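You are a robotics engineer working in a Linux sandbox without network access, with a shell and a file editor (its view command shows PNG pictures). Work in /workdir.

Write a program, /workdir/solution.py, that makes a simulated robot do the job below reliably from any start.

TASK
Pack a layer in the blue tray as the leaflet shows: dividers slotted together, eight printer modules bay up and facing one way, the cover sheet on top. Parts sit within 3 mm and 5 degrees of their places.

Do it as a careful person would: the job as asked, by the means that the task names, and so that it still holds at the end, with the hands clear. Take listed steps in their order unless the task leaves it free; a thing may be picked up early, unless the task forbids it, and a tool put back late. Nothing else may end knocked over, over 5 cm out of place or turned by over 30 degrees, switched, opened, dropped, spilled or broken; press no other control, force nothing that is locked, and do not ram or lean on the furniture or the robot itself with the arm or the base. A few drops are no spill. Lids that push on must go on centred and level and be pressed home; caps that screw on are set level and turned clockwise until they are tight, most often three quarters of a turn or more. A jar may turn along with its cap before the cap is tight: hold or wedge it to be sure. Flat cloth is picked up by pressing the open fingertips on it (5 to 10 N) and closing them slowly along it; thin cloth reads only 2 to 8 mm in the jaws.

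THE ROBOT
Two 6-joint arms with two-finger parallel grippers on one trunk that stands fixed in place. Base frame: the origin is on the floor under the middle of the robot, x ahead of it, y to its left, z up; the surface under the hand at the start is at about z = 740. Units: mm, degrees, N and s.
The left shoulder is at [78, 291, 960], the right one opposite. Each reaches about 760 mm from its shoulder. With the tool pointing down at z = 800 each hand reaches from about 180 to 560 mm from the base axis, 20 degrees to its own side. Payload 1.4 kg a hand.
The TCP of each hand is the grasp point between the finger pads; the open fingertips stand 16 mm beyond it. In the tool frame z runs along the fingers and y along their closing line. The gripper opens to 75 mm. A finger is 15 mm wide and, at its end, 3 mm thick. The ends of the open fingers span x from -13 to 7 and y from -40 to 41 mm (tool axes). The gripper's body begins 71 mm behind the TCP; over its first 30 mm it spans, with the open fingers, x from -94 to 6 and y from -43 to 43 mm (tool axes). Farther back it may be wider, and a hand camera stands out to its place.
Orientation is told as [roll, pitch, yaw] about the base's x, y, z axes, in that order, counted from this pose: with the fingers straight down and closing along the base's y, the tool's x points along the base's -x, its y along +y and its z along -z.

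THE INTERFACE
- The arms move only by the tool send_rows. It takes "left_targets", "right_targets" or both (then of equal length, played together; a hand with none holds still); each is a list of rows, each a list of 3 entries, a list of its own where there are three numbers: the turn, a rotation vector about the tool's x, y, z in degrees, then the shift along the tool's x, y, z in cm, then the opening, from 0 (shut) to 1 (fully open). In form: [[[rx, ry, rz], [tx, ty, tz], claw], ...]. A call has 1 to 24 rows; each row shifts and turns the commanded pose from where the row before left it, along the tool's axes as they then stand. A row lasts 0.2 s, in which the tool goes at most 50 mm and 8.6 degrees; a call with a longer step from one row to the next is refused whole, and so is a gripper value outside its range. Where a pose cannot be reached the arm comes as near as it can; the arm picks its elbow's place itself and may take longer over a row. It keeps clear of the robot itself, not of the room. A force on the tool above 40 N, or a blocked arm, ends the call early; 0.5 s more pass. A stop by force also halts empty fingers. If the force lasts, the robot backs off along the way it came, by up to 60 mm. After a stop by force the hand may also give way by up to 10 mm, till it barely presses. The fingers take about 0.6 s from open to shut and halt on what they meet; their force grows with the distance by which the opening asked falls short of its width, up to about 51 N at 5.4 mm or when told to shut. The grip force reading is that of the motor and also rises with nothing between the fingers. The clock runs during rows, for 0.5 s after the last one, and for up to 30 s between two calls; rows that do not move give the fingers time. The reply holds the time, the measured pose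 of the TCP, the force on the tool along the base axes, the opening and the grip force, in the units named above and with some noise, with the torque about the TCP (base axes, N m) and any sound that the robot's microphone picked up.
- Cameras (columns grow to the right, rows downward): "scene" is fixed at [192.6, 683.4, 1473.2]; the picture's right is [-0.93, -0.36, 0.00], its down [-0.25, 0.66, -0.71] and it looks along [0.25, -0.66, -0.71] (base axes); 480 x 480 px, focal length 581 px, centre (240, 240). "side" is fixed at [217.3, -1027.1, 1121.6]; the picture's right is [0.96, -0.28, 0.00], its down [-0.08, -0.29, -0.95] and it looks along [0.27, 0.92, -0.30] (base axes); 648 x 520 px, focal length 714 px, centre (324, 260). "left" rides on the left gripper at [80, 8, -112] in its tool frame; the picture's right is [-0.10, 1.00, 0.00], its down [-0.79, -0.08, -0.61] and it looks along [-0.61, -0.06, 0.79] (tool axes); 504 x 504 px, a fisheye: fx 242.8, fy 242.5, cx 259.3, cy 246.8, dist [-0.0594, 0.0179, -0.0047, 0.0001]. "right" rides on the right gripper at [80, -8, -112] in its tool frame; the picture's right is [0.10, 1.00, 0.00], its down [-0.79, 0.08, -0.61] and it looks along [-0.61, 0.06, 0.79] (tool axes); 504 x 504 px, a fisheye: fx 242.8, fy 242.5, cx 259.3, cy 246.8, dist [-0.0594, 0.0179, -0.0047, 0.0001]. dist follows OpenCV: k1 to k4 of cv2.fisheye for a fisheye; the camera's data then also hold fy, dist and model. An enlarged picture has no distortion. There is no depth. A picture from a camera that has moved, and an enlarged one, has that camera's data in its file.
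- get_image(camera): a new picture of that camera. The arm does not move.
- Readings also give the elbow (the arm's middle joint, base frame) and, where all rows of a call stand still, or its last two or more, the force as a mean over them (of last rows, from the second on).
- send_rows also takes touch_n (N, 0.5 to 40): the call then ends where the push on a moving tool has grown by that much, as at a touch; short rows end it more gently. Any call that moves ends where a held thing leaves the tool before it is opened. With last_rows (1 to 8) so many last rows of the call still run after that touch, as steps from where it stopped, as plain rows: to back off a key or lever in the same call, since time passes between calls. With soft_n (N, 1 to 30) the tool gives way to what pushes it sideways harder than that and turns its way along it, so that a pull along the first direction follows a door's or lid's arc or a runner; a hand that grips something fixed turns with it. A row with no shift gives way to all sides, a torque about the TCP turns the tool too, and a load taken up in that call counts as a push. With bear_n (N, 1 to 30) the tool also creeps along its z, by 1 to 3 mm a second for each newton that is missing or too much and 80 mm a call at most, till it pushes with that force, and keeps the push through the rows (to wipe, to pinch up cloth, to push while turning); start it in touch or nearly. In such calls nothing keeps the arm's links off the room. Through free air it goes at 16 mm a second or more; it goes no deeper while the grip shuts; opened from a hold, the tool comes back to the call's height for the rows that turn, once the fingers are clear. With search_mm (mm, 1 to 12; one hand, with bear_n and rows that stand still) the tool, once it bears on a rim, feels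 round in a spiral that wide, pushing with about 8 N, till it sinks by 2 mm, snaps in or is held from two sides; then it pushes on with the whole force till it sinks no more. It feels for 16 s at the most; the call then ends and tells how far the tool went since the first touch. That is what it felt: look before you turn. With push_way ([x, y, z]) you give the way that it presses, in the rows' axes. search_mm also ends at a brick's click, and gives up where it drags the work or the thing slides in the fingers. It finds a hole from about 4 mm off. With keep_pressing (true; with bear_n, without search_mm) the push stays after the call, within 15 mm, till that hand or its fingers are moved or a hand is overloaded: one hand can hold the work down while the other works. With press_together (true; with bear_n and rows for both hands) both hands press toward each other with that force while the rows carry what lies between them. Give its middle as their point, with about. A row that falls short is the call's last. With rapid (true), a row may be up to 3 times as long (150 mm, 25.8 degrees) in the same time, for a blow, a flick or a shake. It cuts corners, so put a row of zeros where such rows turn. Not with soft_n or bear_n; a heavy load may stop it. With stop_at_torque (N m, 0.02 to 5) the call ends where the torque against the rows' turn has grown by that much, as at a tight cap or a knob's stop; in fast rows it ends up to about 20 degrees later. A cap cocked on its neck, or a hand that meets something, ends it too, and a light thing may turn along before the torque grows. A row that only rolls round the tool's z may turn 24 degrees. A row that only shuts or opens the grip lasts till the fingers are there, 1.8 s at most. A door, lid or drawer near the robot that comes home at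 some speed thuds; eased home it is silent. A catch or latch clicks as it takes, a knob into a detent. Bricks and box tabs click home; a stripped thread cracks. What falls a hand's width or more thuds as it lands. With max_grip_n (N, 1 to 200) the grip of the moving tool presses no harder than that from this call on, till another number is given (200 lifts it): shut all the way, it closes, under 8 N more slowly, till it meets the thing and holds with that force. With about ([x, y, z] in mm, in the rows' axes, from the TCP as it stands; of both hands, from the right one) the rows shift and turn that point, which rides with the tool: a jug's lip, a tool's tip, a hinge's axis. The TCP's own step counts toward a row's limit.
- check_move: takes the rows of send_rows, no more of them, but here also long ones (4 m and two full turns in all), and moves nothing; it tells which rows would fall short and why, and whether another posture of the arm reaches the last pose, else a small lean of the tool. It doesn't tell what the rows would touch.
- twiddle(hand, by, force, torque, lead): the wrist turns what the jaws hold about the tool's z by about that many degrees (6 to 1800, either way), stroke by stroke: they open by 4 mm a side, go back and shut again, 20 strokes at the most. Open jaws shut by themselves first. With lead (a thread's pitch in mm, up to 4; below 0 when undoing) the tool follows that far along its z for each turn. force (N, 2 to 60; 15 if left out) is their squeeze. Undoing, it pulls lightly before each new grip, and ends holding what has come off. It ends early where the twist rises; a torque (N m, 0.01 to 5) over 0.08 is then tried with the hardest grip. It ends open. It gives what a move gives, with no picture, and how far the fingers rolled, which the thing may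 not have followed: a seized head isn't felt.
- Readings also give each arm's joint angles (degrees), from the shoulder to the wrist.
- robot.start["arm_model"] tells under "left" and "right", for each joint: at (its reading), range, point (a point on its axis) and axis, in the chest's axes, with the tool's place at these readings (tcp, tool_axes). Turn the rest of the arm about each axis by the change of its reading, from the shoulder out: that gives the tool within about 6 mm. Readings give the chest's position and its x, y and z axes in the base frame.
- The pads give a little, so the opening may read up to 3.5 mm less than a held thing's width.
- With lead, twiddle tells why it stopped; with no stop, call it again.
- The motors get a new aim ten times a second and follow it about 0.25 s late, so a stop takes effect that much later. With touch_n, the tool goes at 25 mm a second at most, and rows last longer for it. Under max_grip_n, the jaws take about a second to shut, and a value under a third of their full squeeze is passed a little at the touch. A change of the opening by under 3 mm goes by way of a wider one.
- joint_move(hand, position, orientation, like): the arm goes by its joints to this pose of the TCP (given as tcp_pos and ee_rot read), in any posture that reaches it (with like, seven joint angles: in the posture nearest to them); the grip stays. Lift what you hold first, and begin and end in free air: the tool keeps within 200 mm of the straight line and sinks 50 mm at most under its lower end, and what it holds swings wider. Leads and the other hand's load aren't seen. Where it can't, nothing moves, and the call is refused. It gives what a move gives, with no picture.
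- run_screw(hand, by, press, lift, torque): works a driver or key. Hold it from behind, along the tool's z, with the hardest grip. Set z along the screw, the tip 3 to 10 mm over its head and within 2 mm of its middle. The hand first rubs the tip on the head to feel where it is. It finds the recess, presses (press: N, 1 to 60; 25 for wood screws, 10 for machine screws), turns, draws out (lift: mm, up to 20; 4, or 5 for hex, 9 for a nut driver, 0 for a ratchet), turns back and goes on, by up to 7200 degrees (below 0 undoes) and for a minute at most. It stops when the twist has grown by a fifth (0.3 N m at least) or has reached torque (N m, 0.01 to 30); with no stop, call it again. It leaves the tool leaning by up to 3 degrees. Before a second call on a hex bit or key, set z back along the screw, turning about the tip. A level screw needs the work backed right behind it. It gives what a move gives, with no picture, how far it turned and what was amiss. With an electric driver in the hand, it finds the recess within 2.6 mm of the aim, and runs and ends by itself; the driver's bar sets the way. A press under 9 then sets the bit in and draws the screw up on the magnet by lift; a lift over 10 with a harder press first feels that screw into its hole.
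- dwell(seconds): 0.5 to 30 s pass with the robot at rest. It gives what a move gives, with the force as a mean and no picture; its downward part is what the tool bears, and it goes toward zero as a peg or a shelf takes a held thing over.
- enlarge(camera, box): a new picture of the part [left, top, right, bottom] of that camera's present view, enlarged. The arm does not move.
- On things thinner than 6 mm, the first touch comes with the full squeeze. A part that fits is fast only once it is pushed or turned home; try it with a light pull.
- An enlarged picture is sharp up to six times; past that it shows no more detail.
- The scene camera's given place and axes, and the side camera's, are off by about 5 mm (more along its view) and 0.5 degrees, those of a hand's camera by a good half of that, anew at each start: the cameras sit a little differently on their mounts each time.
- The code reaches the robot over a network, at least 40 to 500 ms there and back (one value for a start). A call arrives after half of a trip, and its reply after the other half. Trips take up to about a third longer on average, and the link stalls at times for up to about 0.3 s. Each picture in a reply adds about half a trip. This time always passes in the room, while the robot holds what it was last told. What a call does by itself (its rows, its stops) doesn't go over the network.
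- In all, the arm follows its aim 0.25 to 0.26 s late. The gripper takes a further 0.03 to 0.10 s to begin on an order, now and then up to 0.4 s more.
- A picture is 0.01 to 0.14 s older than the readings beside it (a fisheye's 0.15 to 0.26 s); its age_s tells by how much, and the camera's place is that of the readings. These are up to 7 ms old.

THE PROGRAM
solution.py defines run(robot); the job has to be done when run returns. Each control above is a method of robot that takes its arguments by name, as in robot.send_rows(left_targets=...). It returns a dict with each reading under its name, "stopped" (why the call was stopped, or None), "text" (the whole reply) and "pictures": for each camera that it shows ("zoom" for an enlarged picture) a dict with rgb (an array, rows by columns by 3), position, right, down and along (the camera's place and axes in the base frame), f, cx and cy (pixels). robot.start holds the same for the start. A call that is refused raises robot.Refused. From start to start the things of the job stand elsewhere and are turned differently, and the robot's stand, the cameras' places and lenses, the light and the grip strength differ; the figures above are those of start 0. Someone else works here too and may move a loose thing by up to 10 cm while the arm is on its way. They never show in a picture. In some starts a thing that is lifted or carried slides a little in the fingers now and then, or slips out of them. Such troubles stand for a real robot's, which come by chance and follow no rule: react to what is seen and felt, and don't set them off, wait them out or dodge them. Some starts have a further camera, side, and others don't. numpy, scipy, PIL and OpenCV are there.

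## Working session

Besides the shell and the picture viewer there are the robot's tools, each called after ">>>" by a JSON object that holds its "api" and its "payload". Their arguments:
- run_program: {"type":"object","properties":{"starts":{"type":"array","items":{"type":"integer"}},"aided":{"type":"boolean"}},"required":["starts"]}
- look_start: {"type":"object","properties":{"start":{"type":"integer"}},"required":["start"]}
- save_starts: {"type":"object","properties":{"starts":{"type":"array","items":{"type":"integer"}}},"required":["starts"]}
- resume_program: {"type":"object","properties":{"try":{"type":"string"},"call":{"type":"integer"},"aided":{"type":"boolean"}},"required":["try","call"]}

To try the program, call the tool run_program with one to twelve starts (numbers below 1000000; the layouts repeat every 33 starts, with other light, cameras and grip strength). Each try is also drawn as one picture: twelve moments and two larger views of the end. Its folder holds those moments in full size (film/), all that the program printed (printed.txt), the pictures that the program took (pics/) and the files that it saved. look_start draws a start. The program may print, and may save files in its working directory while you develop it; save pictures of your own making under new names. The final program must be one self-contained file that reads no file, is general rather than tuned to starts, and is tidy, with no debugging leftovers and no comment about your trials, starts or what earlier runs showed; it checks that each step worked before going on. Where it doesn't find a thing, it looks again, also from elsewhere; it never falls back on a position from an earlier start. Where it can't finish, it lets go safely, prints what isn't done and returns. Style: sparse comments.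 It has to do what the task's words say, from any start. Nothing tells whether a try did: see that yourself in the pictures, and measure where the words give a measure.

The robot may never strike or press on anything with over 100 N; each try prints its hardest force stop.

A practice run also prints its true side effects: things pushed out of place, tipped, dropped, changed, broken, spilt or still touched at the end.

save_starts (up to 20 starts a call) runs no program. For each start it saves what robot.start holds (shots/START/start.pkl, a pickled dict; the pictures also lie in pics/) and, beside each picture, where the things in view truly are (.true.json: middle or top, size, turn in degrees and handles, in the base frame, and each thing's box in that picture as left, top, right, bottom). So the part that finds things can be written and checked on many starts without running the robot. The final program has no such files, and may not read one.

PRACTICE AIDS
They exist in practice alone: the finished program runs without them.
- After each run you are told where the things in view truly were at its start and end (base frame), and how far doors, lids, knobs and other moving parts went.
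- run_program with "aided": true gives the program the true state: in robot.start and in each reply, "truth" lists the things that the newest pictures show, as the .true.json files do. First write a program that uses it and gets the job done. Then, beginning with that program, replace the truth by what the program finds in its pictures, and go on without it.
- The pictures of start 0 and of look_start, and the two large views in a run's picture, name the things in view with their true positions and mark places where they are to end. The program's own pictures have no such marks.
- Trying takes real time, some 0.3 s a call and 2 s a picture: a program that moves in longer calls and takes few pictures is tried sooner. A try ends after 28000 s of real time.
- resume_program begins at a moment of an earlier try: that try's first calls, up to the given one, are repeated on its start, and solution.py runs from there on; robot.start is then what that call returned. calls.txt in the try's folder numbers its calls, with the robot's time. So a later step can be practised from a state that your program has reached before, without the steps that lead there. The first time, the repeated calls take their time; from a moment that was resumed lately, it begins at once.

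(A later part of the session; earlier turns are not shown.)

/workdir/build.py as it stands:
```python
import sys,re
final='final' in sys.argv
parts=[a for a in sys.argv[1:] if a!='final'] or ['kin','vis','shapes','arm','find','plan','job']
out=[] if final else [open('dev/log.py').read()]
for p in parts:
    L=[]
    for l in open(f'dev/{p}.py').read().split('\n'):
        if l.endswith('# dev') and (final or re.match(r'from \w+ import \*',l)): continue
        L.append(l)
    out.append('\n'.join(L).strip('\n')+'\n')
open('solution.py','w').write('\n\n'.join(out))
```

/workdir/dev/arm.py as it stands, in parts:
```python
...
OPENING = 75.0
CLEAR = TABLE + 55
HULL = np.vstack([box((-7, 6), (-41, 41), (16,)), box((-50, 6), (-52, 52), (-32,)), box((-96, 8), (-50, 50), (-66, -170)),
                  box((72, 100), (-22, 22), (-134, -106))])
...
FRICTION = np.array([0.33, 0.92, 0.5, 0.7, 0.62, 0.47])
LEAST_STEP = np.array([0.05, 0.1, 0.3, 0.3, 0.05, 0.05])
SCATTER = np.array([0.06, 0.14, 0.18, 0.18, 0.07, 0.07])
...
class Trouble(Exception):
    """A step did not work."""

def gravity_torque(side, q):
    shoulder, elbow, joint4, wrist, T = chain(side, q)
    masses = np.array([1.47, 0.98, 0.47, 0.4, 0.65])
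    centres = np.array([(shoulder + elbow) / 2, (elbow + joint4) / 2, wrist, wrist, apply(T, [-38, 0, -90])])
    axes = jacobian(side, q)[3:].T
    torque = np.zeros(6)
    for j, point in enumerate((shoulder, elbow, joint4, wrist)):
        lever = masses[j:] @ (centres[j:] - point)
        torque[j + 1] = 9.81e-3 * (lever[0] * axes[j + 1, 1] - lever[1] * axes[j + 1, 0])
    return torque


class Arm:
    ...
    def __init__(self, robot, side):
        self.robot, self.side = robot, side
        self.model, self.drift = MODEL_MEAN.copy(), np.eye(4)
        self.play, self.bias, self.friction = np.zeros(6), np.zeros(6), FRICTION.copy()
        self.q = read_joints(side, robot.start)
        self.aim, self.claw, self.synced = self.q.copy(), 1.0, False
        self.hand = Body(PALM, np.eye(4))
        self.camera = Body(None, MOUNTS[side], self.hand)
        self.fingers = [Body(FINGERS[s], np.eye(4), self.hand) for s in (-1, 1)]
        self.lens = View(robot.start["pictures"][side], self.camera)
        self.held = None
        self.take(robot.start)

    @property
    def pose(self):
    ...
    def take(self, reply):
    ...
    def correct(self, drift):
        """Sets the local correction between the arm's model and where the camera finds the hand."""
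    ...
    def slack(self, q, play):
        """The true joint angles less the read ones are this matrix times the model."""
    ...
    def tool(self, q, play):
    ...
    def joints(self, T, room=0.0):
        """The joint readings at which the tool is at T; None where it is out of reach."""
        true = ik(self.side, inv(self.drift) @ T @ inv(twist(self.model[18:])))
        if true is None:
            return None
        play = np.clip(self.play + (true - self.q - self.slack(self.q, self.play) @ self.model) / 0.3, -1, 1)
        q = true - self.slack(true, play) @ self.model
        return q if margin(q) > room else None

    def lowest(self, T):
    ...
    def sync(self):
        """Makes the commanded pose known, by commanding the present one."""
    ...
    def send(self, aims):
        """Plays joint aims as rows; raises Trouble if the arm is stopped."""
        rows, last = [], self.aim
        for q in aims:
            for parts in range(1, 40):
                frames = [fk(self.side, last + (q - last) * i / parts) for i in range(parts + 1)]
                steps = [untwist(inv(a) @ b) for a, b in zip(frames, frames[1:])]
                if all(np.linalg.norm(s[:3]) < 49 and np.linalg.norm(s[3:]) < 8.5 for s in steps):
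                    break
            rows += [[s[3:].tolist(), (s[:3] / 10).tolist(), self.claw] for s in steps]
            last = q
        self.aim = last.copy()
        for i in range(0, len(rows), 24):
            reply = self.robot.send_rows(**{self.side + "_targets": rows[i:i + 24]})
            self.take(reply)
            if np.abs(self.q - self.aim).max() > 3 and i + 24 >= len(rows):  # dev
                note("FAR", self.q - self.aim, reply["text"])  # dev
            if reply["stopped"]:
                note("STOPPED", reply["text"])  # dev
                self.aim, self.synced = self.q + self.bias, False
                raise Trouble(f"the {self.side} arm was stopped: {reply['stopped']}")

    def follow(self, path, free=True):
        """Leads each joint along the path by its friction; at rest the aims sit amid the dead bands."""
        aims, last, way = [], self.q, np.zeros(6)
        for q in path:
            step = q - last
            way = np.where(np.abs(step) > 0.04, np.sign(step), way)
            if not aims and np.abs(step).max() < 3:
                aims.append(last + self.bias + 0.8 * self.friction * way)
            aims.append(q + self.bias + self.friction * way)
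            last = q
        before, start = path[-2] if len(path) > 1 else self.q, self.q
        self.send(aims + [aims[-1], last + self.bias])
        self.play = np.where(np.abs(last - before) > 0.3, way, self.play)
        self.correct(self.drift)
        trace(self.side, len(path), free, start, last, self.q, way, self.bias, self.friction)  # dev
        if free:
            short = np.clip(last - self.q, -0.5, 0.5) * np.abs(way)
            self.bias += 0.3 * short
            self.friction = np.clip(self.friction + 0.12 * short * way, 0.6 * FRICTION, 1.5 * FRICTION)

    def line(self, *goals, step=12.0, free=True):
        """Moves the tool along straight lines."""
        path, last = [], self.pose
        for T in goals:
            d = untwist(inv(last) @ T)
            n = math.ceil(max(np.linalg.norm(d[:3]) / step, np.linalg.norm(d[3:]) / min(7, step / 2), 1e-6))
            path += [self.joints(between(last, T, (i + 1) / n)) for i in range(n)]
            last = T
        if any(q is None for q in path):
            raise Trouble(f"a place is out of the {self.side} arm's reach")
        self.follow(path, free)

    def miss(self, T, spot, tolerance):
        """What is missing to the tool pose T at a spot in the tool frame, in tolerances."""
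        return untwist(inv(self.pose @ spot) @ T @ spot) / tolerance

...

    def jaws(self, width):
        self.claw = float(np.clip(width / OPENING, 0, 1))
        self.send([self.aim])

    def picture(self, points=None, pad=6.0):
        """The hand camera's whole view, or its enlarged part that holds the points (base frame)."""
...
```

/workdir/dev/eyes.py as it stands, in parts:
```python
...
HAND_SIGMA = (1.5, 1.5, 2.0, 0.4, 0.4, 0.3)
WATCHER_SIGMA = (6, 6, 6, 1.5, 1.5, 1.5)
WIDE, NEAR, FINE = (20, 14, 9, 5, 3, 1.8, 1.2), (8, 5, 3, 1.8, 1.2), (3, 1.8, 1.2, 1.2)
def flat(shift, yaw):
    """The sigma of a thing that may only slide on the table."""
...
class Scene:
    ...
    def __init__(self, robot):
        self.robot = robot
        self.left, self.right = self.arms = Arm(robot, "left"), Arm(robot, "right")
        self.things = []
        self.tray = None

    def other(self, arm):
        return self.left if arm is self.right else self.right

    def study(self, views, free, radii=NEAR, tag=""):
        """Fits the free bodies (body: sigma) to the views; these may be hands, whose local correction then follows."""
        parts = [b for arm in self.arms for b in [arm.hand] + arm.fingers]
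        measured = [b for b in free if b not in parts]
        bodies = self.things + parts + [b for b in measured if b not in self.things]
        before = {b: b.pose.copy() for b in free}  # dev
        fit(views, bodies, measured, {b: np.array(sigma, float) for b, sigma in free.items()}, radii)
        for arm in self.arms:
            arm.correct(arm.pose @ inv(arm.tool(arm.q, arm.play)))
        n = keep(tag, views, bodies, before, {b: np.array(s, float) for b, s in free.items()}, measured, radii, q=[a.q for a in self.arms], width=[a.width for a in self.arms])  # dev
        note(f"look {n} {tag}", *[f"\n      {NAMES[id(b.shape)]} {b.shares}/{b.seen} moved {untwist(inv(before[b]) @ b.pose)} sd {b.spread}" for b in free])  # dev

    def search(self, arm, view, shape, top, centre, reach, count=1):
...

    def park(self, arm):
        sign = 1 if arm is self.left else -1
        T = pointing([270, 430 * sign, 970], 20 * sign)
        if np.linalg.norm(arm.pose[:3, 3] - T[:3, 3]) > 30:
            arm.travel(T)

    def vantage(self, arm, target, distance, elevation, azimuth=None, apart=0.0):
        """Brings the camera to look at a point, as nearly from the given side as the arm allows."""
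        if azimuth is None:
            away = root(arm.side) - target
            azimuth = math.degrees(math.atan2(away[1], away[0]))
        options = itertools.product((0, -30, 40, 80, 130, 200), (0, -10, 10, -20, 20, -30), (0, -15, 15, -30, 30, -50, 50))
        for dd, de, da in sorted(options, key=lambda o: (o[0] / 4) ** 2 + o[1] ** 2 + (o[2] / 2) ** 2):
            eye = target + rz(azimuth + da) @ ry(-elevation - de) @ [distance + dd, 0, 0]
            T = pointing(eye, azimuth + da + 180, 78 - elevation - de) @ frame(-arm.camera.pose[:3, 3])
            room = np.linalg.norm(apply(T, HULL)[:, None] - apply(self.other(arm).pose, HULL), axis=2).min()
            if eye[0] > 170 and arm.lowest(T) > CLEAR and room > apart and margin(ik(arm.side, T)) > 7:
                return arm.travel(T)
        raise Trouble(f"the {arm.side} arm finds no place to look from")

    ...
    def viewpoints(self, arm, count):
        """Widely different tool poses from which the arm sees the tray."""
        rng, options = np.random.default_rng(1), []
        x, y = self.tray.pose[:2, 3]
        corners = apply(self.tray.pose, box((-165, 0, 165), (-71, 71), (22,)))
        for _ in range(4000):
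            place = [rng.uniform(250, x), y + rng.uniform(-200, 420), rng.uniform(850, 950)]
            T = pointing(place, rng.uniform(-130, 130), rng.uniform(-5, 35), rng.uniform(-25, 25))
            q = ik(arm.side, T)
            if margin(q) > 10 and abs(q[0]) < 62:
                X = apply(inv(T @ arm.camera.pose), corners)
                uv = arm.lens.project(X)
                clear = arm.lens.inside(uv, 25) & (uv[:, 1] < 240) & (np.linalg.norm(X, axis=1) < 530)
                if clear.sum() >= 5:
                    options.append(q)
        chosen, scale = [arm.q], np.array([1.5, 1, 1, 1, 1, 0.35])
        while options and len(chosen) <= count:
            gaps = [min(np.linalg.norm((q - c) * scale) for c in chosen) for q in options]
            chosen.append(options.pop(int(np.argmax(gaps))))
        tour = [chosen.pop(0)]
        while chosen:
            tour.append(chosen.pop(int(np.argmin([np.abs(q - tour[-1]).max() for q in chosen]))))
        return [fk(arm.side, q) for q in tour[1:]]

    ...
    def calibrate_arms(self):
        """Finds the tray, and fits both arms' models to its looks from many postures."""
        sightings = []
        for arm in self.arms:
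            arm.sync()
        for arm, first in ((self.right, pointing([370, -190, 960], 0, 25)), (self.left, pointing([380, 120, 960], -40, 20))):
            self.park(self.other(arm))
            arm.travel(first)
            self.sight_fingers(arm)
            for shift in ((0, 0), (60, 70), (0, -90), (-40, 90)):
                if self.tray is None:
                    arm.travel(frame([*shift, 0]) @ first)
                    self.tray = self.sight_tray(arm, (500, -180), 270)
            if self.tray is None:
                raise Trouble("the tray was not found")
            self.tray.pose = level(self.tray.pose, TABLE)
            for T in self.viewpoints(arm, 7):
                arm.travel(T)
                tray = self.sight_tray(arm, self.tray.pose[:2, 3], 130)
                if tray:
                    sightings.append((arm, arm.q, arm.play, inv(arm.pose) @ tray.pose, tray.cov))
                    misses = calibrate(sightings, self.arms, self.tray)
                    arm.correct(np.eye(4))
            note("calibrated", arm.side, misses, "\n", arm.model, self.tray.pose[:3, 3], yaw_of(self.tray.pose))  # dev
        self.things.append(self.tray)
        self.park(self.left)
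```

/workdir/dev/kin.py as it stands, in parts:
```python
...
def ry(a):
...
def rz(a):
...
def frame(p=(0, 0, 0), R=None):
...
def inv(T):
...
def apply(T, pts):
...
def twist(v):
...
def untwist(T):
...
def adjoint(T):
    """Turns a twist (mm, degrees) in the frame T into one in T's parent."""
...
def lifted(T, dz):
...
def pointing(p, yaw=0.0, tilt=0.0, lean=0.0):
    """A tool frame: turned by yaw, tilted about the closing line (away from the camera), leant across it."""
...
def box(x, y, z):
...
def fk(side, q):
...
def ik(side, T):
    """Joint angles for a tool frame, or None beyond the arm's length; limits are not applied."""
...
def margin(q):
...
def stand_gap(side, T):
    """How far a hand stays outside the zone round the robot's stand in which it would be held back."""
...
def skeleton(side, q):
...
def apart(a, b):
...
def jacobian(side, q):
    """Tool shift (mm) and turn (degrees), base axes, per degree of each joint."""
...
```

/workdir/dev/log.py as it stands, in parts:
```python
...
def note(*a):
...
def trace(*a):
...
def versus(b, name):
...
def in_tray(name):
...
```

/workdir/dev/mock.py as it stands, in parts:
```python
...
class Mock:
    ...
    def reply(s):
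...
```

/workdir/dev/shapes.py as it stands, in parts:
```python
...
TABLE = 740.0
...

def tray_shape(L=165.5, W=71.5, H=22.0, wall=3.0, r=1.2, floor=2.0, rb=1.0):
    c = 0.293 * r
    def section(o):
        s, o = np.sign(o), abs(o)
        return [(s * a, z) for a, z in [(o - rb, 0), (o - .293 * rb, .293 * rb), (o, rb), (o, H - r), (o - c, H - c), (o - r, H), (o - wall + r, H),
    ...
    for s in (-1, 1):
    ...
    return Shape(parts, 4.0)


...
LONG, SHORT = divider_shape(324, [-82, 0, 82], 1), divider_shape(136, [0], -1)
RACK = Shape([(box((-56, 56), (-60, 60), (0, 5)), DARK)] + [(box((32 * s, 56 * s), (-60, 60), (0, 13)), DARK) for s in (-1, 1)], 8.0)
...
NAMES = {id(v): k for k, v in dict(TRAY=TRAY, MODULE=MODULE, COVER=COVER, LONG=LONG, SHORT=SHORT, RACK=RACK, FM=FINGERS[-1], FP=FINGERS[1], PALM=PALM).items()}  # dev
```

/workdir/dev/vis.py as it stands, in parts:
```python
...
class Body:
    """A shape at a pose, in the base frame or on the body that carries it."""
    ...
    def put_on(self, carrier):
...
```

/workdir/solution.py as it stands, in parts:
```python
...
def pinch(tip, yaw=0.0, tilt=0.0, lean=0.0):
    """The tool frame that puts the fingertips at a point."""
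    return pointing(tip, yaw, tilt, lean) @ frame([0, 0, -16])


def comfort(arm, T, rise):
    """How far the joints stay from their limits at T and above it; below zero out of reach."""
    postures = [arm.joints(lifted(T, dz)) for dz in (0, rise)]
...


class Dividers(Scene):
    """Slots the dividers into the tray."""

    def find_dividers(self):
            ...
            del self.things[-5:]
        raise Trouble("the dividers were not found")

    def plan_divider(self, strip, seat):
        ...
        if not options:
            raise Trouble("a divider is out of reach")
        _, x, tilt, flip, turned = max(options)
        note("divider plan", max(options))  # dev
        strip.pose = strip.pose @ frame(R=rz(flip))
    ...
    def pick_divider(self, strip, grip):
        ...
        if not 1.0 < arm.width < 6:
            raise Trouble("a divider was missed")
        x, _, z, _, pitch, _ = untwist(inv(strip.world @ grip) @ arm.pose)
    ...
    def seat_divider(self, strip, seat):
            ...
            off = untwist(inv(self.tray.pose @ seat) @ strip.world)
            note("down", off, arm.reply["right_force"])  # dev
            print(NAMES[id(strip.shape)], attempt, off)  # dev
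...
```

```bash
cd /workdir; python - <<'E'
s=open('dev/arm.py').read()
s=s.replace('''CLEAR = TABLE + 55
''','''CLEAR, ARMS_APART = TABLE + 55, 165.0
''')
s=s.replace('''def gravity_torque(side, q):''','''def overreach(step):
    """How far past its dead band a joint is aimed when it moves by a step: it creeps a little before that."""
    step = np.clip(step, 0.02, 50)
    return step + 0.15 * np.log(-np.expm1(-step / 0.15))


def gauge(spot, tolerance, slant=(0, 0)):
    """Turns a twist of the tool into errors at a spot, in tolerances; a shift along the slant counts as height."""
    shear = np.eye(6)
    shear[:2, 2] = np.negative(slant)
    return shear @ adjoint(inv(spot)) / np.array(tolerance, float)[:, None]


def gravity_torque(side, q):''')
s=s.replace('''        self.held = None
        self.take(robot.start)
''','''        self.held = self.partner = None
        self.take(robot.start)
''')
s=s.replace('''        return q if margin(q) > room else None
''','''        return q if margin(q) > room and stand_gap(self.side, fk(self.side, q)) > 5 + room else None

    def gap(self, path):
        other = skeleton(self.partner.side, self.partner.q)
        return min(apart(skeleton(self.side, q), other) for q in path)
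''')
a=s.index("            if np.abs(self.q - self.aim).max() > 3 and");b=s.index("    def line(self")
s=s[:a]+'''            if reply["stopped"]:
                note("STOPPED", reply["text"])  # dev
                self.aim, self.synced = self.q + self.bias, False
                raise Trouble(f"the {self.side} arm was stopped: {reply['stopped']}")
        if np.abs(self.q - self.aim).max() > 4.5:
            note("FAR", self.q - self.aim, reply["text"])  # dev
            self.aim, self.synced = self.q + self.bias, False
            raise Trouble(f"the {self.side} arm fell short")

    def follow(self, path, free=True):
        """Leads each joint along the path by its friction; at rest the aims sit amid the dead bands."""
        aims, last, way, run = [], self.q, np.zeros(6), np.zeros(6)
        for q in path:
            step = q - last
            heading = np.where(np.abs(step) > 0.04, np.sign(step), way)
            run, way = np.where(heading == way, run, 0) + step * heading, heading
            if not aims and np.abs(step).max() < 3:
                aims.append(last + self.bias + 0.7 * self.friction * way)
            aims.append(q + self.bias + way * (self.friction + overreach(run) - np.clip(run, 0.02, 50)))
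            last = q
        start = self.q  # dev
        self.send(aims + [aims[-1], last + self.bias])
        self.play = np.where(run > 0.3, way, self.play)
        self.correct(self.drift)
        trace(self.side, len(path), free, start, last, self.q, way, self.bias, self.friction)  # dev
        if free:
            run = np.minimum(run, 5)
            short = np.clip(overreach(run) - overreach(run + (self.q - last) * way), -0.6, 0.6) * np.abs(way)
            self.bias += 0.33 * short * way
            self.friction = np.clip(self.friction + 0.15 * short, 0.5 * FRICTION, 1.7 * FRICTION)

'''+s[b:]
a=s.index("    def miss(self");b=s.index("    def jaws(self")
s=s[:a]+'''    def response(self):
        """The tool's twist per degree of each joint."""
        return np.kron(np.eye(2), self.pose[:3, :3].T) @ jacobian(self.side, self.q)

    def step(self, step, free=True):
        play = np.where(step == 0, self.play, np.sign(step))
        self.follow([self.q + step + (self.slack(self.q, self.play) - self.slack(self.q, play)) @ self.model], free)

    def nudge(self, miss, scale, free=True):
        """A small move that makes up what is missing on a gauge, by those joints whose stick and slip matters least."""
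        J, best = scale @ self.response(), (np.inf, None)
        for used in itertools.product((False, True), repeat=6):
            used = np.array(used)
            A, step = J[:, used], np.zeros(6)
            step[used] = np.linalg.solve(A.T @ A + 0.05 * np.eye(used.sum()), A.T @ miss)
            step = np.where(used, np.sign(step) * np.maximum(np.abs(step), LEAST_STEP), 0)
            cost = ((miss - J @ step) ** 2).sum() + ((A * SCATTER[used]) ** 2).sum()
            if used.any() and cost < best[0]:
                best = cost, step
        before, q = self.pose, self.q  # dev
        self.step(best[1], free)
        note("      nudge", best[1], "did", self.q - q, "miss", miss, "->", miss - scale @ untwist(inv(before) @ self.pose))  # dev

    def trim(self, T, scale, tries=5):
        """Brings the tool to T, within the tolerances of a gauge."""
        for _ in range(tries):
            miss = untwist(inv(self.pose) @ T)
            if np.abs(scale @ miss).max() < 1:
                return
            if np.linalg.norm(miss) > 9:
                self.line(T)
            else:
                self.nudge(scale @ miss, scale)

    def rise(self):
        rise = CLEAR - self.lowest(self.pose)
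        while rise > 3:
            for shift in ((0, 0), (-0.5, 0), (0.5, 0), (-1.5, 0)):
                T = frame(rz(self.q[0]) @ [shift[0] * rise, 0, rise]) @ self.pose
                if self.joints(T, 1) is not None:
                    return self.line(T, free=False)
            rise -= 5

    def route(self, goal):
        """Even steps in joint space to a goal, arched where they would sink."""
        floor = min(self.lowest(self.pose), self.lowest(self.drift @ self.tool(goal, self.play)), CLEAR + 20) - 3
        n, arch = math.ceil(max(np.abs(goal - self.q).max() / 7, 1e-6)), 0
        while True:
            path = [self.q + (goal - self.q) * s - [0, arch * math.sin(math.pi * s), 0, 0, 0, 0]
                    for s in np.linspace(0, 1, n + 1)]
            poses = [self.drift @ self.tool(q, self.play) for q in path]
            steps = [untwist(inv(a) @ b) for a, b in zip(poses, poses[1:])]
            if any(np.linalg.norm(s[:3]) > 40 or np.linalg.norm(s[3:]) > 7.5 for s in steps):
                n += 1
            elif min(map(self.lowest, poses)) < floor and arch < 30:
                arch += 2
            else:
                return path[1:]

    def travel(self, T, insist=True):
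        """Rises clear of the table and goes to the tool pose T, round the stand, with the other arm out of the way."""
        self.rise()
        if not self.synced:
            self.sync()
        if np.linalg.norm(T[:3, 3] - self.pose[:3, 3]) > 120:
            self.correct(np.eye(4))
        goal = self.joints(T)
        if goal is None:
            raise Trouble(f"a place is out of the {self.side} arm's reach")
        path = self.route(goal)
        if insist and self.gap(path) < ARMS_APART:
            self.partner.park(False)
        if min(stand_gap(self.side, fk(self.side, q)) for q in path) < 2:
            note("detour")  # dev
            self.follow(self.route(np.r_[(self.q[0] + goal[0]) / 2, 25, 85, 70, 0, (self.q[5] + goal[5]) / 2]))
            path = self.route(goal)
        self.follow(path)

    def park(self, insist=True):
        sign = 1 if self.side == "left" else -1
        T = pointing([300, 450 * sign, 970], 25 * sign)
        if np.linalg.norm(self.pose[:3, 3] - T[:3, 3]) > 30:
            self.travel(T, insist)

'''+s[b:]
s=s.replace('''            for shift in ((0, 0), (-0.5, 0), (0.5, 0), (-1.5, 0)):
                T = frame(rz(self.q[0]) @ [shift[0] * rise, 0, rise]) @ self.pose''','''            for outward in (0, -0.5, 0.5, -1.5):
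                T = frame(rz(self.q[0]) @ [outward * rise, 0, rise]) @ self.pose''')
open('dev/arm.py','w').write(s)

s=open('dev/eyes.py').read()
s=s.replace('''        self.things = []
''','''        self.left.partner, self.right.partner = self.right, self.left
        self.things = []
''')
a=s.index("    def other(self");b=s.index("    def study")
s=s[:a]+s[b:]
a=s.index("    def park(self");b=s.index("    def vantage")
s=s[:a]+s[b:]
s=s.replace("azimuth=None, apart=0.0):","azimuth=None, beside=False):")
s=s.replace('''            room = np.linalg.norm(apply(T, HULL)[:, None] - apply(self.other(arm).pose, HULL), axis=2).min()
            if eye[0] > 170 and arm.lowest(T) > CLEAR and room > apart and margin(ik(arm.side, T)) > 7:
                return arm.travel(T)
''','''            q = arm.joints(T, 7)
            if q is not None and arm.lowest(T) > CLEAR and not (beside and arm.gap([q]) < ARMS_APART + 25):
                return arm.travel(T, not beside)
''')
s=s.replace("            if margin(q) > 10 and abs(q[0]) < 62:","            if margin(q) > 10 and abs(q[0]) < 62 and stand_gap(arm.side, T) > 25:")
s=s.replace("self.park(self.other(arm))","arm.partner.park(False)").replace("        self.park(self.left)\n","")
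open('dev/eyes.py','w').write(s)
s=open('dev/shapes.py').read().replace("floor=2.0","floor=4.0");open('dev/shapes.py','w').write(s)
E
cat > dev/strips.py <<'E'
from eyes import *  # dev

RACK_TOP, RIM, SEAT = TABLE + 27, 21.5, 15.0
STRIP_IN_HAND = (3, 0.4, 2, 1, 1.5, 0.3)
TIPS = frame([0, 0, 16])


def pinch(tip, yaw=0.0, tilt=0.0, lean=0.0):
    """The tool frame that puts the fingertips at a point."""
    return pointing(tip, yaw, tilt, lean) @ inv(TIPS)


def comfort(arm, T, rise):
    """How far the joints stay from their limits at T and above it; below zero out of reach."""
    postures = [arm.joints(lifted(T, dz)) for dz in (0, rise)]
    if any(q is None for q in postures):
        return -1.0
    return min(stand_gap(arm.side, T) - 5, *map(margin, postures))


class Dividers(Scene):
    """Slots the dividers into the tray."""

    def find_dividers(self):
        arm = self.right
        near = self.tray.pose[:3, 3] - [170, 0, 0]
        for azimuth in (180, 150, 210):
            self.vantage(arm, near, 300, 80, azimuth)
            view = arm.picture()
            merit, T = self.search(arm, view, LONG, RACK_TOP, near + [45, 0, 0], 130)[0]
            T = T @ frame(R=rz(180 * (T[0, 1] < 0)))
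            rack = Body(RACK, T @ frame([0, -45, TABLE - T[2, 3]]))
            strips = [Body(SHORT if i else LONG, frame([0, 45 - 30 * i, 16]), rack) for i in range(4)]
            self.things += [rack] + strips
            self.study([view], {rack: flat(10, 3), **{s: flat(1, 0.3) for s in strips}}, (12,) + NEAR, "rack")
            note("merit", merit, versus(strips[0], "long"))  # dev
            if min(s.shares[1] for s in strips) > 0.5:
                for s in strips:
                    s.put_on(None)
                return strips
            del self.things[-5:]
        raise Trouble("the dividers were not found")

    def plan_divider(self, strip, seat):
        arm, options = self.right, []
        spots = (0, -41, 41, -62, 62) if strip.shape is LONG else (-22,)
        for x, tilt, flip, turned in itertools.product(spots, range(-20, 45, 5), (0, 180), (0, 180)):
            grip = frame(R=rz(flip)) @ pinch([x, 0, 1], 0, tilt)
            place = seat @ frame(R=rz(turned))
            room = min(comfort(arm, strip.world @ grip, 60), comfort(arm, self.tray.pose @ place @ grip, 45))
            if room > 3:
                options.append((min(room, 25) - 0.25 * abs(tilt - 5) - 0.08 * abs(x + 20), x, tilt, flip, turned))
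        if not options:
            raise Trouble("a divider is out of reach")
        _, x, tilt, flip, turned = max(options)
        note("divider plan", max(options))  # dev
        strip.pose = strip.pose @ frame(R=rz(flip))
        return pinch([x, 0, 1], 0, tilt), seat @ frame(R=rz((turned + flip) % 360))

    def pick_divider(self, strip, grip):
        arm = self.right
        arm.jaws(OPENING)
        arm.travel(lifted(strip.world @ grip, 60))
        self.study([arm.picture()], {strip: flat(5, 1.5), arm.hand: HAND_SIGMA}, NEAR, "strip")
        arm.jaws(22)
        arm.line(lifted(strip.world @ grip, 18))
        self.study([arm.picture()], {strip: flat(2, 0.7), arm.hand: HAND_SIGMA}, FINE, "strip")
        arm.line(strip.world @ grip, step=6)
        arm.trim(strip.world @ grip, gauge(TIPS, (2.5, 1.0, 1.5, 1.5, 1.5, 0.7)))
        arm.jaws(0)
        note("gripped", arm.width, untwist(inv(strip.world @ grip) @ arm.pose))  # dev
        if not 1.0 < arm.width < 6:
            raise Trouble("a divider was missed")
        x, _, z, _, pitch, _ = untwist(inv(strip.world @ grip) @ arm.pose)
        strip.pose, strip.on, arm.held = inv(grip @ twist([x, 0, z, 0, pitch, 0])), arm.hand, strip
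        arm.line(lifted(arm.pose, 16), step=6, free=False)

    def watch_divider(self, strip, seat, radii=FINE, tag=""):
        """The strip's lower corners, from their places on the rim above the seat, as both cameras show them."""
        views = [self.right.picture(), self.left.picture(np.vstack([self.tray.corners, strip.corners]))]
        free = {self.tray: flat(3, 1), self.right.hand: HAND_SIGMA, self.left.hand: WATCHER_SIGMA, strip: STRIP_IN_HAND}
        self.study(views, free, radii, tag)
        note("   ends", tag, self.ends(strip, seat).ravel(), self.right.reply["right_force"])  # dev
        return self.ends(strip, seat)

    def ends(self, strip, seat):
        corners = box(strip.shape.bounds[[0, -1], 0], (0,), (-11,))
        return apply(inv(self.tray.pose @ seat) @ strip.world, corners) - corners - [0, 0, RIM - SEAT + 11]

    def swing(self, strip, seat):
        """How the strip's lower corners move, in the seat's axes, per degree of the shoulder."""
        motion = adjoint(inv(strip.pose)) @ self.right.response()[:, 1]
        corners = box(strip.shape.bounds[[0, -1], 0], (0,), (-11,))
        axes = (inv(self.tray.pose @ seat) @ strip.world)[:3, :3]
        return (motion[:3] + np.cross(np.radians(motion[3:]), corners)) @ axes.T

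    def dip(self, strip, seat, end, depth):
        """Lowers an end to a depth under the rim by the shoulder alone, whose path has no scatter."""
        angle = -(self.ends(strip, seat)[end, 2] + depth) / self.swing(strip, seat)[end, 2]
        self.right.step(np.array([0, angle, 0, 0, 0, 0]), free=False)
        ends = self.watch_divider(strip, seat, NEAR, "dip")
        return ends[:end + 1, 2].max() < -2.2 and np.abs(ends[:end + 1, 1]).max() < 1.6

    def enter_near(self, strip, seat):
        """Tilts the strip and dips its near end between the ribs."""
        arm, half, hover = self.right, strip.shape.bounds[-1, 0], 3.5
        corner, pitch = frame([-half, 0, -11]), math.degrees(6.0 / half)
        for attempt in range(5):
            motion = self.swing(strip, seat)[0]
            slant = motion[:2] / motion[2]
            place = frame([1.3 - half + hover * slant[0], hover * slant[1], RIM - SEAT + hover], ry(-pitch))
            goal = self.tray.pose @ seat @ place @ inv(corner) @ inv(strip.pose)
            scale = gauge(strip.pose @ corner @ frame(R=ry(pitch)), (0.9, 0.55, 1.5, 2.5, pitch / 6, pitch / 15), slant)
            note("   steer", scale @ untwist(inv(arm.pose) @ goal))  # dev
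            if attempt and np.abs(scale @ untwist(inv(arm.pose) @ goal)).max() < 1.3:
                break
            arm.trim(goal, scale)
            self.watch_divider(strip, seat, tag="steer")
        return self.dip(strip, seat, 0, 5.0)

    def enter_far(self, strip, seat):
        """Slides the near end up to the wall, brings the far end over its ribs, and dips it."""
        half = strip.shape.bounds[-1, 0]
        for attempt in range(4):
            (near, far), motion = self.ends(strip, seat), self.swing(strip, seat)
            near, far = np.array([near, far]) - motion * far[2] / motion[1, 2]
            push = near[0] + 1.7 if near[0] > (-0.2 if attempt else -1.2) else 0.0
            if push == 0 and abs(far[1]) < 0.7:
                break
            tolerance = np.array([0.8, 0.4, 1.2, 2.5, 40 / half, 25 / half])
            miss = np.array([-push, -far[1], 0, 0, 0, -math.degrees(far[1] / half / 2)]) / tolerance
            self.right.nudge(miss, gauge(strip.pose @ frame([half, 0, -11]), tolerance), free=False)
            if self.watch_divider(strip, seat, tag="align")[0, 2] > -1.5:
                return False
        return self.dip(strip, seat, 1, 4.5)

    def seat_divider(self, strip, seat):
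        arm = self.right
        arm.travel(self.tray.pose @ seat @ frame([0, 0, 36]) @ inv(strip.pose))
        self.vantage(self.left, (self.tray.pose @ seat)[:3, 3], 360, 33, 130, beside=True)
        self.study([arm.picture()], {self.tray: flat(6, 2), arm.hand: HAND_SIGMA, strip: (0.1, 0.3, 0.1, 0.3, 0.1, 0.2)}, NEAR, "over")
        self.study([self.left.picture()], {self.tray: flat(0, 0), self.left.hand: WATCHER_SIGMA}, (12,) + NEAR, "watcher")
        if self.swing(strip, seat)[:, 0].mean() > 0:
            seat, strip.pose = seat @ frame(R=rz(180)), strip.pose @ frame(R=rz(180))
        for attempt in range(6):
            self.watch_divider(strip, seat, NEAR, "over")
            stage = self.enter_near(strip, seat) and 1 + self.enter_far(strip, seat)
            print(NAMES[id(strip.shape)][0], int(stage), end=" ")  # dev
            if stage == 2:
                arm.line(self.tray.pose @ seat @ frame([0, 0, -1.5]) @ inv(strip.pose), step=3, free=False)
                ends = self.watch_divider(strip, seat, NEAR, "down") + [0, 0, RIM - SEAT + 11]
                print(ends[:, 2].round(), end=" ")  # dev
                if np.abs(ends).max() < 2.5:
                    break
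            arm.line(lifted(arm.pose, 7 - self.ends(strip, seat)[:, 2].min()), step=5, free=False)
        arm.jaws(16)
        strip.put_on(self.tray)
        arm.held = None
        arm.line(lifted(arm.pose, 30), step=8, free=False)
        self.watch_divider(strip, seat, NEAR, "left")
        note("left", untwist(inv(seat) @ strip.pose), in_tray("divider"))  # dev
        strip.pose = seat

    def place_dividers(self):
        strips = self.find_dividers()
        seats = [frame([0, 0, SEAT])] + [frame([x, 0, SEAT], rz(90)) for x in (0, 82, -82)]
        for strip, seat in zip(strips, seats):
            grip, seat = self.plan_divider(strip, seat)
            self.pick_divider(strip, grip)
            self.seat_divider(strip, seat)
E
python build.py kin vis shapes arm find eyes strips x2 && time python dev/mock.py 5; grep -v '^      [A-Z]' runs/mock_start5/log.txt | cut -c1-220 | sed -n 18,80p
```

```text
L 0 L 0 L 0 L 0 L 0 L 0 S 2 [-1. -2.] S 2 [-1. -2.] S 1 S 1 S 2 [-2. -2.] 
time 315.1999999999942
[39 51] look 14 tray 
[41 55] look 15 tray 
[41 55] calibrated left [0.09 0.25 0.32 0.25 0.44 0.26 0.51 0.4  0.19 0.17 0.16 0.26 0.14] 
 [-0.    0.1  -0.12 -0.04  0.    0.02  0.    0.05  0.05  0.38 -0.2   0.    0.06  0.   -0.    0.04  0.09  0.05  0.13  0.04  0.11 -0.   -0.04 -0.01] [ 531.25 -193.4   740.  ] -87.98
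[41 55] 
[44 62] look 16 rack 
[44 62] merit 1.15 
[44 62] divider plan (23.32, -41, 5, 180, 0)
[47 67] look 17 strip 
[50 70] look 18 strip 
[52 72] gripped 3.0 [ 0.5  -0.04 -0.06  0.    0.05  0.03]
[57 83] look 19 over 
[58 83] look 20 watcher 
[60 83] look 21 over 
[60 83]    ends over [-0.83  0.24 18.05 -0.83  0.53 17.79] [0, 0, 0]
[60 83]    steer [  4.13 -13.3   -9.65  -0.03  -6.13  -0.36]
[63 84] look 22 steer 
[63 84]    ends steer [ 1.65 -1.62  3.4   1.42 -1.59 15.53] [0, 0, 0]
[63 84]    steer [-0.15  0.34  0.07  0.01  0.07 -0.03]
[66 86] look 23 dip 
[66 86]    ends dip [ 1.06  2.03 -4.81  0.87  1.85  6.23] [0, 0, 0]
[69 87] look 24 over 
[69 87]    ends over [ 1.04  2.48  6.98  0.85  2.28 18.05] [0, 0, 0]
[69 87]    steer [ 0.77 -9.88 -2.27 -0.45 -0.47 -0.03]
[70 89]       nudge [ 0.    1.1  -1.29  0.    0.    0.  ] did [-0.    1.1  -1.29  0.   -0.    0.  ] miss [ 0.77 -9.88 -2.27 -0.45 -0.47 -0.03] -> [-0.12 -0.13  0.01 -0.38 -0.39 -0.03]
[72 89] look 25 steer 
[72 89]    ends steer [ 1.61 -1.4   3.43  1.42 -1.62 14.7 ] [0, 0, 0]
[72 89]    steer [-0.11 -0.09  0.04 -0.37 -0.36  0.05]
[75 90] look 26 dip 
[75 90]    ends dip [ 1.04  2.3  -4.88  0.88  1.83  5.41] [0, 0, 0]
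[78 92] look 27 over 
[78 92]    ends over [ 1.08  2.29  6.98  0.91  1.99 17.32] [0, 0, 0]
[78 92]    steer [ 0.74 -9.58 -2.25 -0.81 -0.83 -0.12]
[79 93]       nudge [ 0.    1.06 -1.26  0.    0.    0.  ] did [ 0.    1.06 -1.26  0.    0.    0.  ] miss [ 0.74 -9.58 -2.25 -0.81 -0.83 -0.12] -> [-0.13 -0.09 -0.05 -0.73 -0.75 -0.12]
[81 93] look 28 steer 
[81 93]    ends steer [ 1.6  -1.42  3.54  1.43 -1.77 14.06] [0, 0, 0]
[81 93]    steer [-0.09 -0.13 -0.04 -0.74 -0.73 -0.03]
[84 95] look 29 dip 
[84 95]    ends dip [ 1.02  2.31 -4.81  0.88  1.78  4.64] [0, 0, 0]
[87 97] look 30 over 
[87 97]    ends over [ 1.02  2.37  6.91  0.88  1.84 16.46] [0, 0, 0]
[87 97]    steer [ 0.8  -9.71 -2.17 -1.19 -1.22 -0.04]
[88 98]       nudge [-0.17  0.89 -1.19  0.    0.39  0.15] did [-0.11  0.89 -1.19  0.    0.38  0.09] miss [ 0.8  -9.71 -2.17 -1.19 -1.22 -0.04] -> [-0.51 -0.31 -0.05 -1.09 -0.02  0.08]
[89 99]       nudge [ 0.    0.    0.    0.   -0.06  0.  ] did [ 0.   0.   0.   0.  -0.2  0. ] miss [-0.51 -0.34 -0.04 -1.09 -0.02  0.15] -> [-0.24 -0.41 -0.15 -1.09 -0.21  0.16]
[90 101]       nudge [0.   0.   0.   0.   0.05 0.  ] did [0.   0.   0.   0.   0.13 0.  ] miss [-0.24 -0.4  -0.15 -1.09 -0.21  0.15] -> [-0.32 -0.38 -0.12 -1.09 -0.15  0.14]
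[91 102]       nudge [ 0.    0.    0.    0.   -0.05  0.  ] did [ 0.    0.    0.    0.   -0.17  0.  ] miss [-0.32 -0.38 -0.12 -1.09 -0.15  0.15] -> [-0.22 -0.41 -0.16 -1.09 -0.22  0.15]
[92 104]       nudge [0.   0.   0.   0.   0.05 0.  ] did [0.   0.   0.   0.   0.21 0.  ] miss [-0.22 -0.41 -0.16 -1.09 -0.22  0.15] -> [-0.37 -0.37 -0.1  -1.09 -0.12  0.14]
[94 104] look 31 steer 
[94 104]    ends steer [ 1.88 -1.35  3.62  1.67 -2.   15.41] [0, 0, 0]
[94 104]    steer [-0.4  -0.36 -0.1  -1.08 -0.1   0.11]
[97 105] look 32 dip 
[97 105]    ends dip [ 1.29  2.43 -4.83  1.11  1.52  5.85] [0, 0, 0]
[100 107] look 33 over 
[100 107]    ends over [ 1.3   2.5   6.93  1.12  1.61 17.72] [0, 0, 0]
[100 107]    steer [  0.47 -10.05  -2.16  -1.52  -0.59   0.17]
[101 108]       nudge [ 0.    1.09 -1.35  0.    0.    0.  ] did [ 0.    1.09 -1.35  0.    0.    0.  ] miss [  0.47 -10.05  -2.16  -1.52  -0.59   0.17] -> [-0.41 -0.11 -0.08 -1.42 -0.49  0.15]
[102 110]       nudge [ 0.    0.    0.    0.   -0.05  0.  ] did [-0.    0.    0.    0.   -0.22  0.  ] miss [-0.41 -0.1  -0.08 -1.42 -0.49  0.16] -> [-0.24 -0.14 -0.14 -1.42 -0.6   0.17]
[103 111]       nudge [0.   0.   0.   0.   0.05 0.  ] did [-0.   -0.    0.    0.    0.23  0.  ] miss [-0.24 -0.14 -0.14 -1.42 -0.6   0.16] -> [-0.43 -0.09 -0.06 -1.42 -0.47  0.15]
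[104 112]       nudge [ 0.    0.    0.    0.   -0.05  0.  ] did [ 0.    0.    0.   -0.   -0.23  0.  ] miss [-0.43 -0.1  -0.06 -1.42 -0.47  0.16] -> [-0.24 -0.14 -0.14 -1.42 -0.6   0.17]
[105 114]       nudge [0.   0.   0.   0.   0.05 0.  ] did [0.   0.   0.   0.   0.23 0.  ] miss [-0.24 -0.14 -0.14 -1.42 -0.6   0.16] -> [-0.44 -0.09 -0.06 -1.42 -0.47  0.15]
[107 114] look 34 steer 
[107 114]    ends steer [ 1.92 -1.48  3.49  1.73 -2.26 14.63] [0, 0, 0]
[107 114]    steer [-0.45 -0.03 -0.04 -1.41 -0.42  0.08]
real	5m45.817s
user	4m26.634s
sys	2m29.020s
```

>>> {"api": "run_program", "payload": {"starts": [0,5,2,8], "aided": true}}

```text
start 0: the program ran to its end; ended at 504 s after 405 calls; force stops 0; side effects: none; picture: runs/014_start0/film.png
truly, at the start (base frame, mm): blue layer tray middle [477.0, -142.0, 751.0], turned 96.0 degrees; long divider middle [355.0, -94.0, 756.0], turned -85.0 degrees; short divider middle [325.0, -96.0, 756.0], turned -85.0 degrees; short divider middle [296.0, -99.0, 756.0], turned -85.0 degrees; short divider middle [266.0, -101.0, 756.0], turned -85.0 degrees; finished printer module middle [241.0, 207.0, 760.0], turned 35.0 degrees; finished printer module middle [273.0, 86.0, 760.0], turned 97.0 degrees; finished printer module middle [348.0, 255.0, 759.0], turned 116.0 degrees; finished printer module middle [451.0, 100.0, 759.0], turned -11.0 degrees; finished printer module middle [455.0, 236.0, 759.0], turned -94.0 degrees; finished printer module middle [488.0, 339.0, 756.0], turned 4.0 degrees; finished printer module middle [607.0, 341.0, 756.0], turned 75.0 degrees; finished printer module middle [733.0, 141.0, 756.0], turned 114.0 degrees; cover sheet middle [374.0, -471.0, 776.0],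 turned 7.0 degrees; divider rack middle [310.0, -97.0, 746.0], turned -85.0 degrees; feed card middle [410.0, 185.0, 741.0], turned -90.0 degrees
truly, at the end (base frame, mm): blue layer tray middle [475.0, -144.0, 751.0], turned 96.0 degrees; long divider middle [476.0, -144.0, 755.0], turned -84.0 degrees; short divider middle [476.0, -144.0, 755.0], turned -174.0 degrees; short divider middle [484.0, -225.0, 755.0], turned -174.0 degrees; short divider middle [470.0, -62.0, 766.0], turned -174.0 degrees; finished printer module middle [241.0, 207.0, 760.0], turned 35.0 degrees; finished printer module middle [273.0, 86.0, 760.0], turned 97.0 degrees; finished printer module middle [348.0, 255.0, 759.0], turned 116.0 degrees; finished printer module middle [451.0, 100.0, 759.0], turned -11.0 degrees; finished printer module middle [455.0, 236.0, 759.0], turned -94.0 degrees; finished printer module middle [488.0, 339.0, 756.0], turned 4.0 degrees; finished printer module middle [607.0, 341.0, 756.0], turned 75.0 degrees; finished printer module middle [733.0, 141.0, 756.0], turned 114.0 degrees; cover sheet middle [374.0, -471.0, 776.0], turned 7.0 degrees; divider rack middle [311.0, -97.0, 746.0], turned -85.0 degrees; feed card middle [410.0, 185.0, 741.0], turned -90.0 degrees
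L 1 L 2 [1. 0.] S 1 S 1 S 1 S 1 S 1 S 1 S 2 [1. 0.] S 0 S 1 S 1 S 1 S 1 S 1 [ 0.  1. 15.]/0/0 [ 0.  1. 15.]/-90/0 [81.  0. 15.]/-90/0 [-82.   4.  26.]/-90/6

start 5: the program ran to its end; ended at 591 s after 588 calls; force stops 0; side effects: none; picture: runs/014_start5/film.png
truly, at the start (base frame, mm): blue layer tray middle [531.0, -193.0, 751.0], turned 92.0 degrees; long divider middle [402.0, -166.0, 756.0], turned -82.0 degrees; short divider middle [373.0, -170.0, 756.0], turned -82.0 degrees; short divider middle [343.0, -175.0, 756.0], turned -82.0 degrees; short divider middle [313.0, -179.0, 756.0], turned -82.0 degrees; finished printer module middle [351.0, 267.0, 759.0], turned -89.0 degrees; finished printer module middle [538.0, 52.0, 756.0], turned 105.0 degrees; finished printer module middle [429.0, 316.0, 760.0], turned 78.0 degrees; finished printer module middle [362.0, 165.0, 759.0], turned 24.0 degrees; finished printer module middle [527.0, 282.0, 759.0], turned -89.0 degrees; finished printer module middle [535.0, 180.0, 759.0], turned -86.0 degrees; finished printer module middle [632.0, 342.0, 758.0], turned -19.0 degrees; finished printer module middle [649.0, 189.0, 758.0], turned 14.0 degrees; cover sheet middle [447.0, -440.0, 776.0], turned -6.0 degrees; divider rack middle [358.0, -172.0, 746.0], turned -82.0 degrees; feed card middle [486.0, 227.0, 741.0], turned -85.0 degrees
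truly, at the end (base frame, mm): blue layer tray middle [528.0, -194.0, 751.0], turned 91.0 degrees; long divider middle [517.0, -195.0, 754.0], turned -89.0 degrees; short divider middle [527.0, -194.0, 764.0], turned -178.0 degrees; short divider middle [529.0, -276.0, 764.0], turned -178.0 degrees; short divider middle [522.0, -113.0, 764.0], turned -179.0 degrees; finished printer module middle [351.0, 267.0, 759.0], turned -89.0 degrees; finished printer module middle [538.0, 52.0, 756.0], turned 105.0 degrees; finished printer module middle [429.0, 316.0, 760.0], turned 78.0 degrees; finished printer module middle [362.0, 165.0, 759.0], turned 24.0 degrees; finished printer module middle [527.0, 282.0, 759.0], turned -89.0 degrees; finished printer module middle [535.0, 180.0, 759.0], turned -86.0 degrees; finished printer module middle [632.0, 342.0, 758.0], turned -19.0 degrees; finished printer module middle [649.0, 189.0, 758.0], turned 14.0 degrees; cover sheet middle [447.0, -440.0, 776.0], turned -6.0 degrees; divider rack middle [355.0, -173.0, 746.0], turned -81.0 degrees; feed card middle [486.0, 227.0, 741.0], turned -85.0 degrees
L 0 L 1 L 0 L 1 L 1 L 0 S 1 S 1 S 1 S 1 S 1 S 1 S 1 S 1 S 1 S 1 S 1 S 1 S 1 S 1 S 0 S 0 S 0 S 0 [  1. -11.  14.]/0/37 [-0. -1. 24.]/-89/8 [82. -0. 24.]/-89/8 [-81.  -5.  24.]/-90/8

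start 2: the program ran to its end; ended at 401 s after 363 calls; force stops 0; side effects: none; picture: runs/014_start2/film.png
truly, at the start (base frame, mm): blue layer tray middle [406.0, -286.0, 751.0], turned -93.0 degrees; long divider middle [285.0, -263.0, 756.0], turned -84.0 degrees; short divider middle [255.0, -266.0, 756.0], turned -84.0 degrees; short divider middle [226.0, -269.0, 756.0], turned -84.0 degrees; short divider middle [196.0, -273.0, 756.0], turned -84.0 degrees; finished printer module middle [186.0, 76.0, 759.0], turned -80.0 degrees; finished printer module middle [195.0, -114.0, 756.0], turned -81.0 degrees; finished printer module middle [366.0, 187.0, 756.0], turned 5.0 degrees; finished printer module middle [325.0, -36.0, 759.0], turned 37.0 degrees; finished printer module middle [405.0, 86.0, 759.0], turned -94.0 degrees; finished printer module middle [544.0, 78.0, 758.0], turned 162.0 degrees; finished printer module middle [560.0, 214.0, 756.0], turned 113.0 degrees; finished printer module middle [479.0, -48.0, 759.0], turned 82.0 degrees; cover sheet middle [354.0, -567.0, 776.0], turned 4.0 degrees; feed card middle [360.0, 35.0, 741.0], turned -90.0 degrees; divider rack middle [240.0, -268.0, 746.0], turned -84.0 degrees
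truly, at the end (base frame, mm): blue layer tray middle [405.0, -281.0, 751.0], turned -93.0 degrees; long divider middle [406.0, -284.0, 764.0], turned 86.0 degrees; short divider middle [406.0, -283.0, 770.0], turned -4.0 degrees; short divider middle [223.0, -269.0, 756.0], turned -84.0 degrees; short divider middle [194.0, -273.0, 756.0], turned -84.0 degrees; finished printer module middle [186.0, 76.0, 759.0], turned -80.0 degrees; finished printer module middle [195.0, -114.0, 756.0], turned -81.0 degrees; finished printer module middle [366.0, 187.0, 756.0], turned 5.0 degrees; finished printer module middle [325.0, -36.0, 759.0], turned 37.0 degrees; finished printer module middle [405.0, 86.0, 759.0], turned -94.0 degrees; finished printer module middle [544.0, 78.0, 758.0], turned 162.0 degrees; finished printer module middle [560.0, 214.0, 756.0], turned 113.0 degrees; finished printer module middle [479.0, -48.0, 759.0], turned 82.0 degrees; cover sheet middle [354.0, -567.0, 776.0], turned 4.0 degrees; divider rack middle [239.0, -268.0, 746.0], turned -84.0 degrees; feed card middle [360.0, 35.0, 741.0], turned -90.0 degrees
L 1 L 0 L 0 L 0 L 0 L 0 S 1 S 1 S 0 S 0 S 1 S 0 TROUBLE a divider is out of reach
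[ 3.  1. 24.]/179/3 [ 2.  1. 30.]/89/10

start 8: the program ran to its end; ended at 775 s after 660 calls; force stops 0; side effects: none; picture: runs/014_start8/film.png
truly, at the start (base frame, mm): blue layer tray middle [474.0, -207.0, 751.0], turned -88.0 degrees; long divider middle [356.0, -228.0, 756.0], turned -88.0 degrees; short divider middle [326.0, -229.0, 756.0], turned -88.0 degrees; short divider middle [296.0, -231.0, 756.0], turned -88.0 degrees; short divider middle [266.0, -232.0, 756.0], turned -88.0 degrees; finished printer module middle [556.0, 236.0, 756.0], turned -169.0 degrees; finished printer module middle [263.0, -98.0, 756.0], turned -168.0 degrees; finished printer module middle [357.0, 197.0, 758.0], turned 95.0 degrees; finished printer module middle [355.0, 30.0, 759.0], turned -88.0 degrees; finished printer module middle [661.0, 89.0, 756.0], turned 133.0 degrees; finished printer module middle [443.0, 32.0, 759.0], turned -90.0 degrees; finished printer module middle [529.0, 135.0, 759.0], turned -89.0 degrees; finished printer module middle [531.0, 33.0, 759.0], turned -93.0 degrees; cover sheet middle [353.0, -526.0, 776.0], turned -16.0 degrees; divider rack middle [311.0, -230.0, 746.0], turned -88.0 degrees; feed card middle [397.0, 82.0, 741.0], turned -89.0 degrees
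truly, at the end (base frame, mm): blue layer tray middle [470.0, -207.0, 751.0], turned -88.0 degrees; long divider middle [485.0, -211.0, 755.0], turned -88.0 degrees; short divider middle [469.0, -205.0, 766.0], turned -177.0 degrees; short divider middle [472.0, -288.0, 770.0], turned -177.0 degrees; short divider middle [467.0, -125.0, 762.0], turned -178.0 degrees; finished printer module middle [556.0, 236.0, 756.0], turned -169.0 degrees; finished printer module middle [263.0, -98.0, 756.0], turned -168.0 degrees; finished printer module middle [357.0, 197.0, 758.0], turned 95.0 degrees; finished printer module middle [355.0, 30.0, 759.0], turned -88.0 degrees; finished printer module middle [661.0, 89.0, 756.0], turned 133.0 degrees; finished printer module middle [443.0, 32.0, 759.0], turned -90.0 degrees; finished printer module middle [529.0, 135.0, 759.0], turned -89.0 degrees; finished printer module middle [531.0, 33.0, 759.0], turned -93.0 degrees; cover sheet middle [353.0, -526.0, 776.0], turned -16.0 degrees; feed card middle [397.0, 82.0, 741.0], turned -89.0 degrees; divider rack middle [310.0, -230.0, 746.0], turned -88.0 degrees
L 1 L 0 L 0 L 0 L 0 L 0 S 1 S 1 S 1 S 1 S 1 S 1 S 1 S 1 S 1 S 1 S 1 S 1 S 0 S 1 S 1 S 1 S 2 [7. 8.] S 1 [ 5. 15. 15.]/0/90 [-2. -1. 26.]/-89/10 [81. -1. 30.]/-89/14 [-82.  -0.  22.]/-90/4
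```

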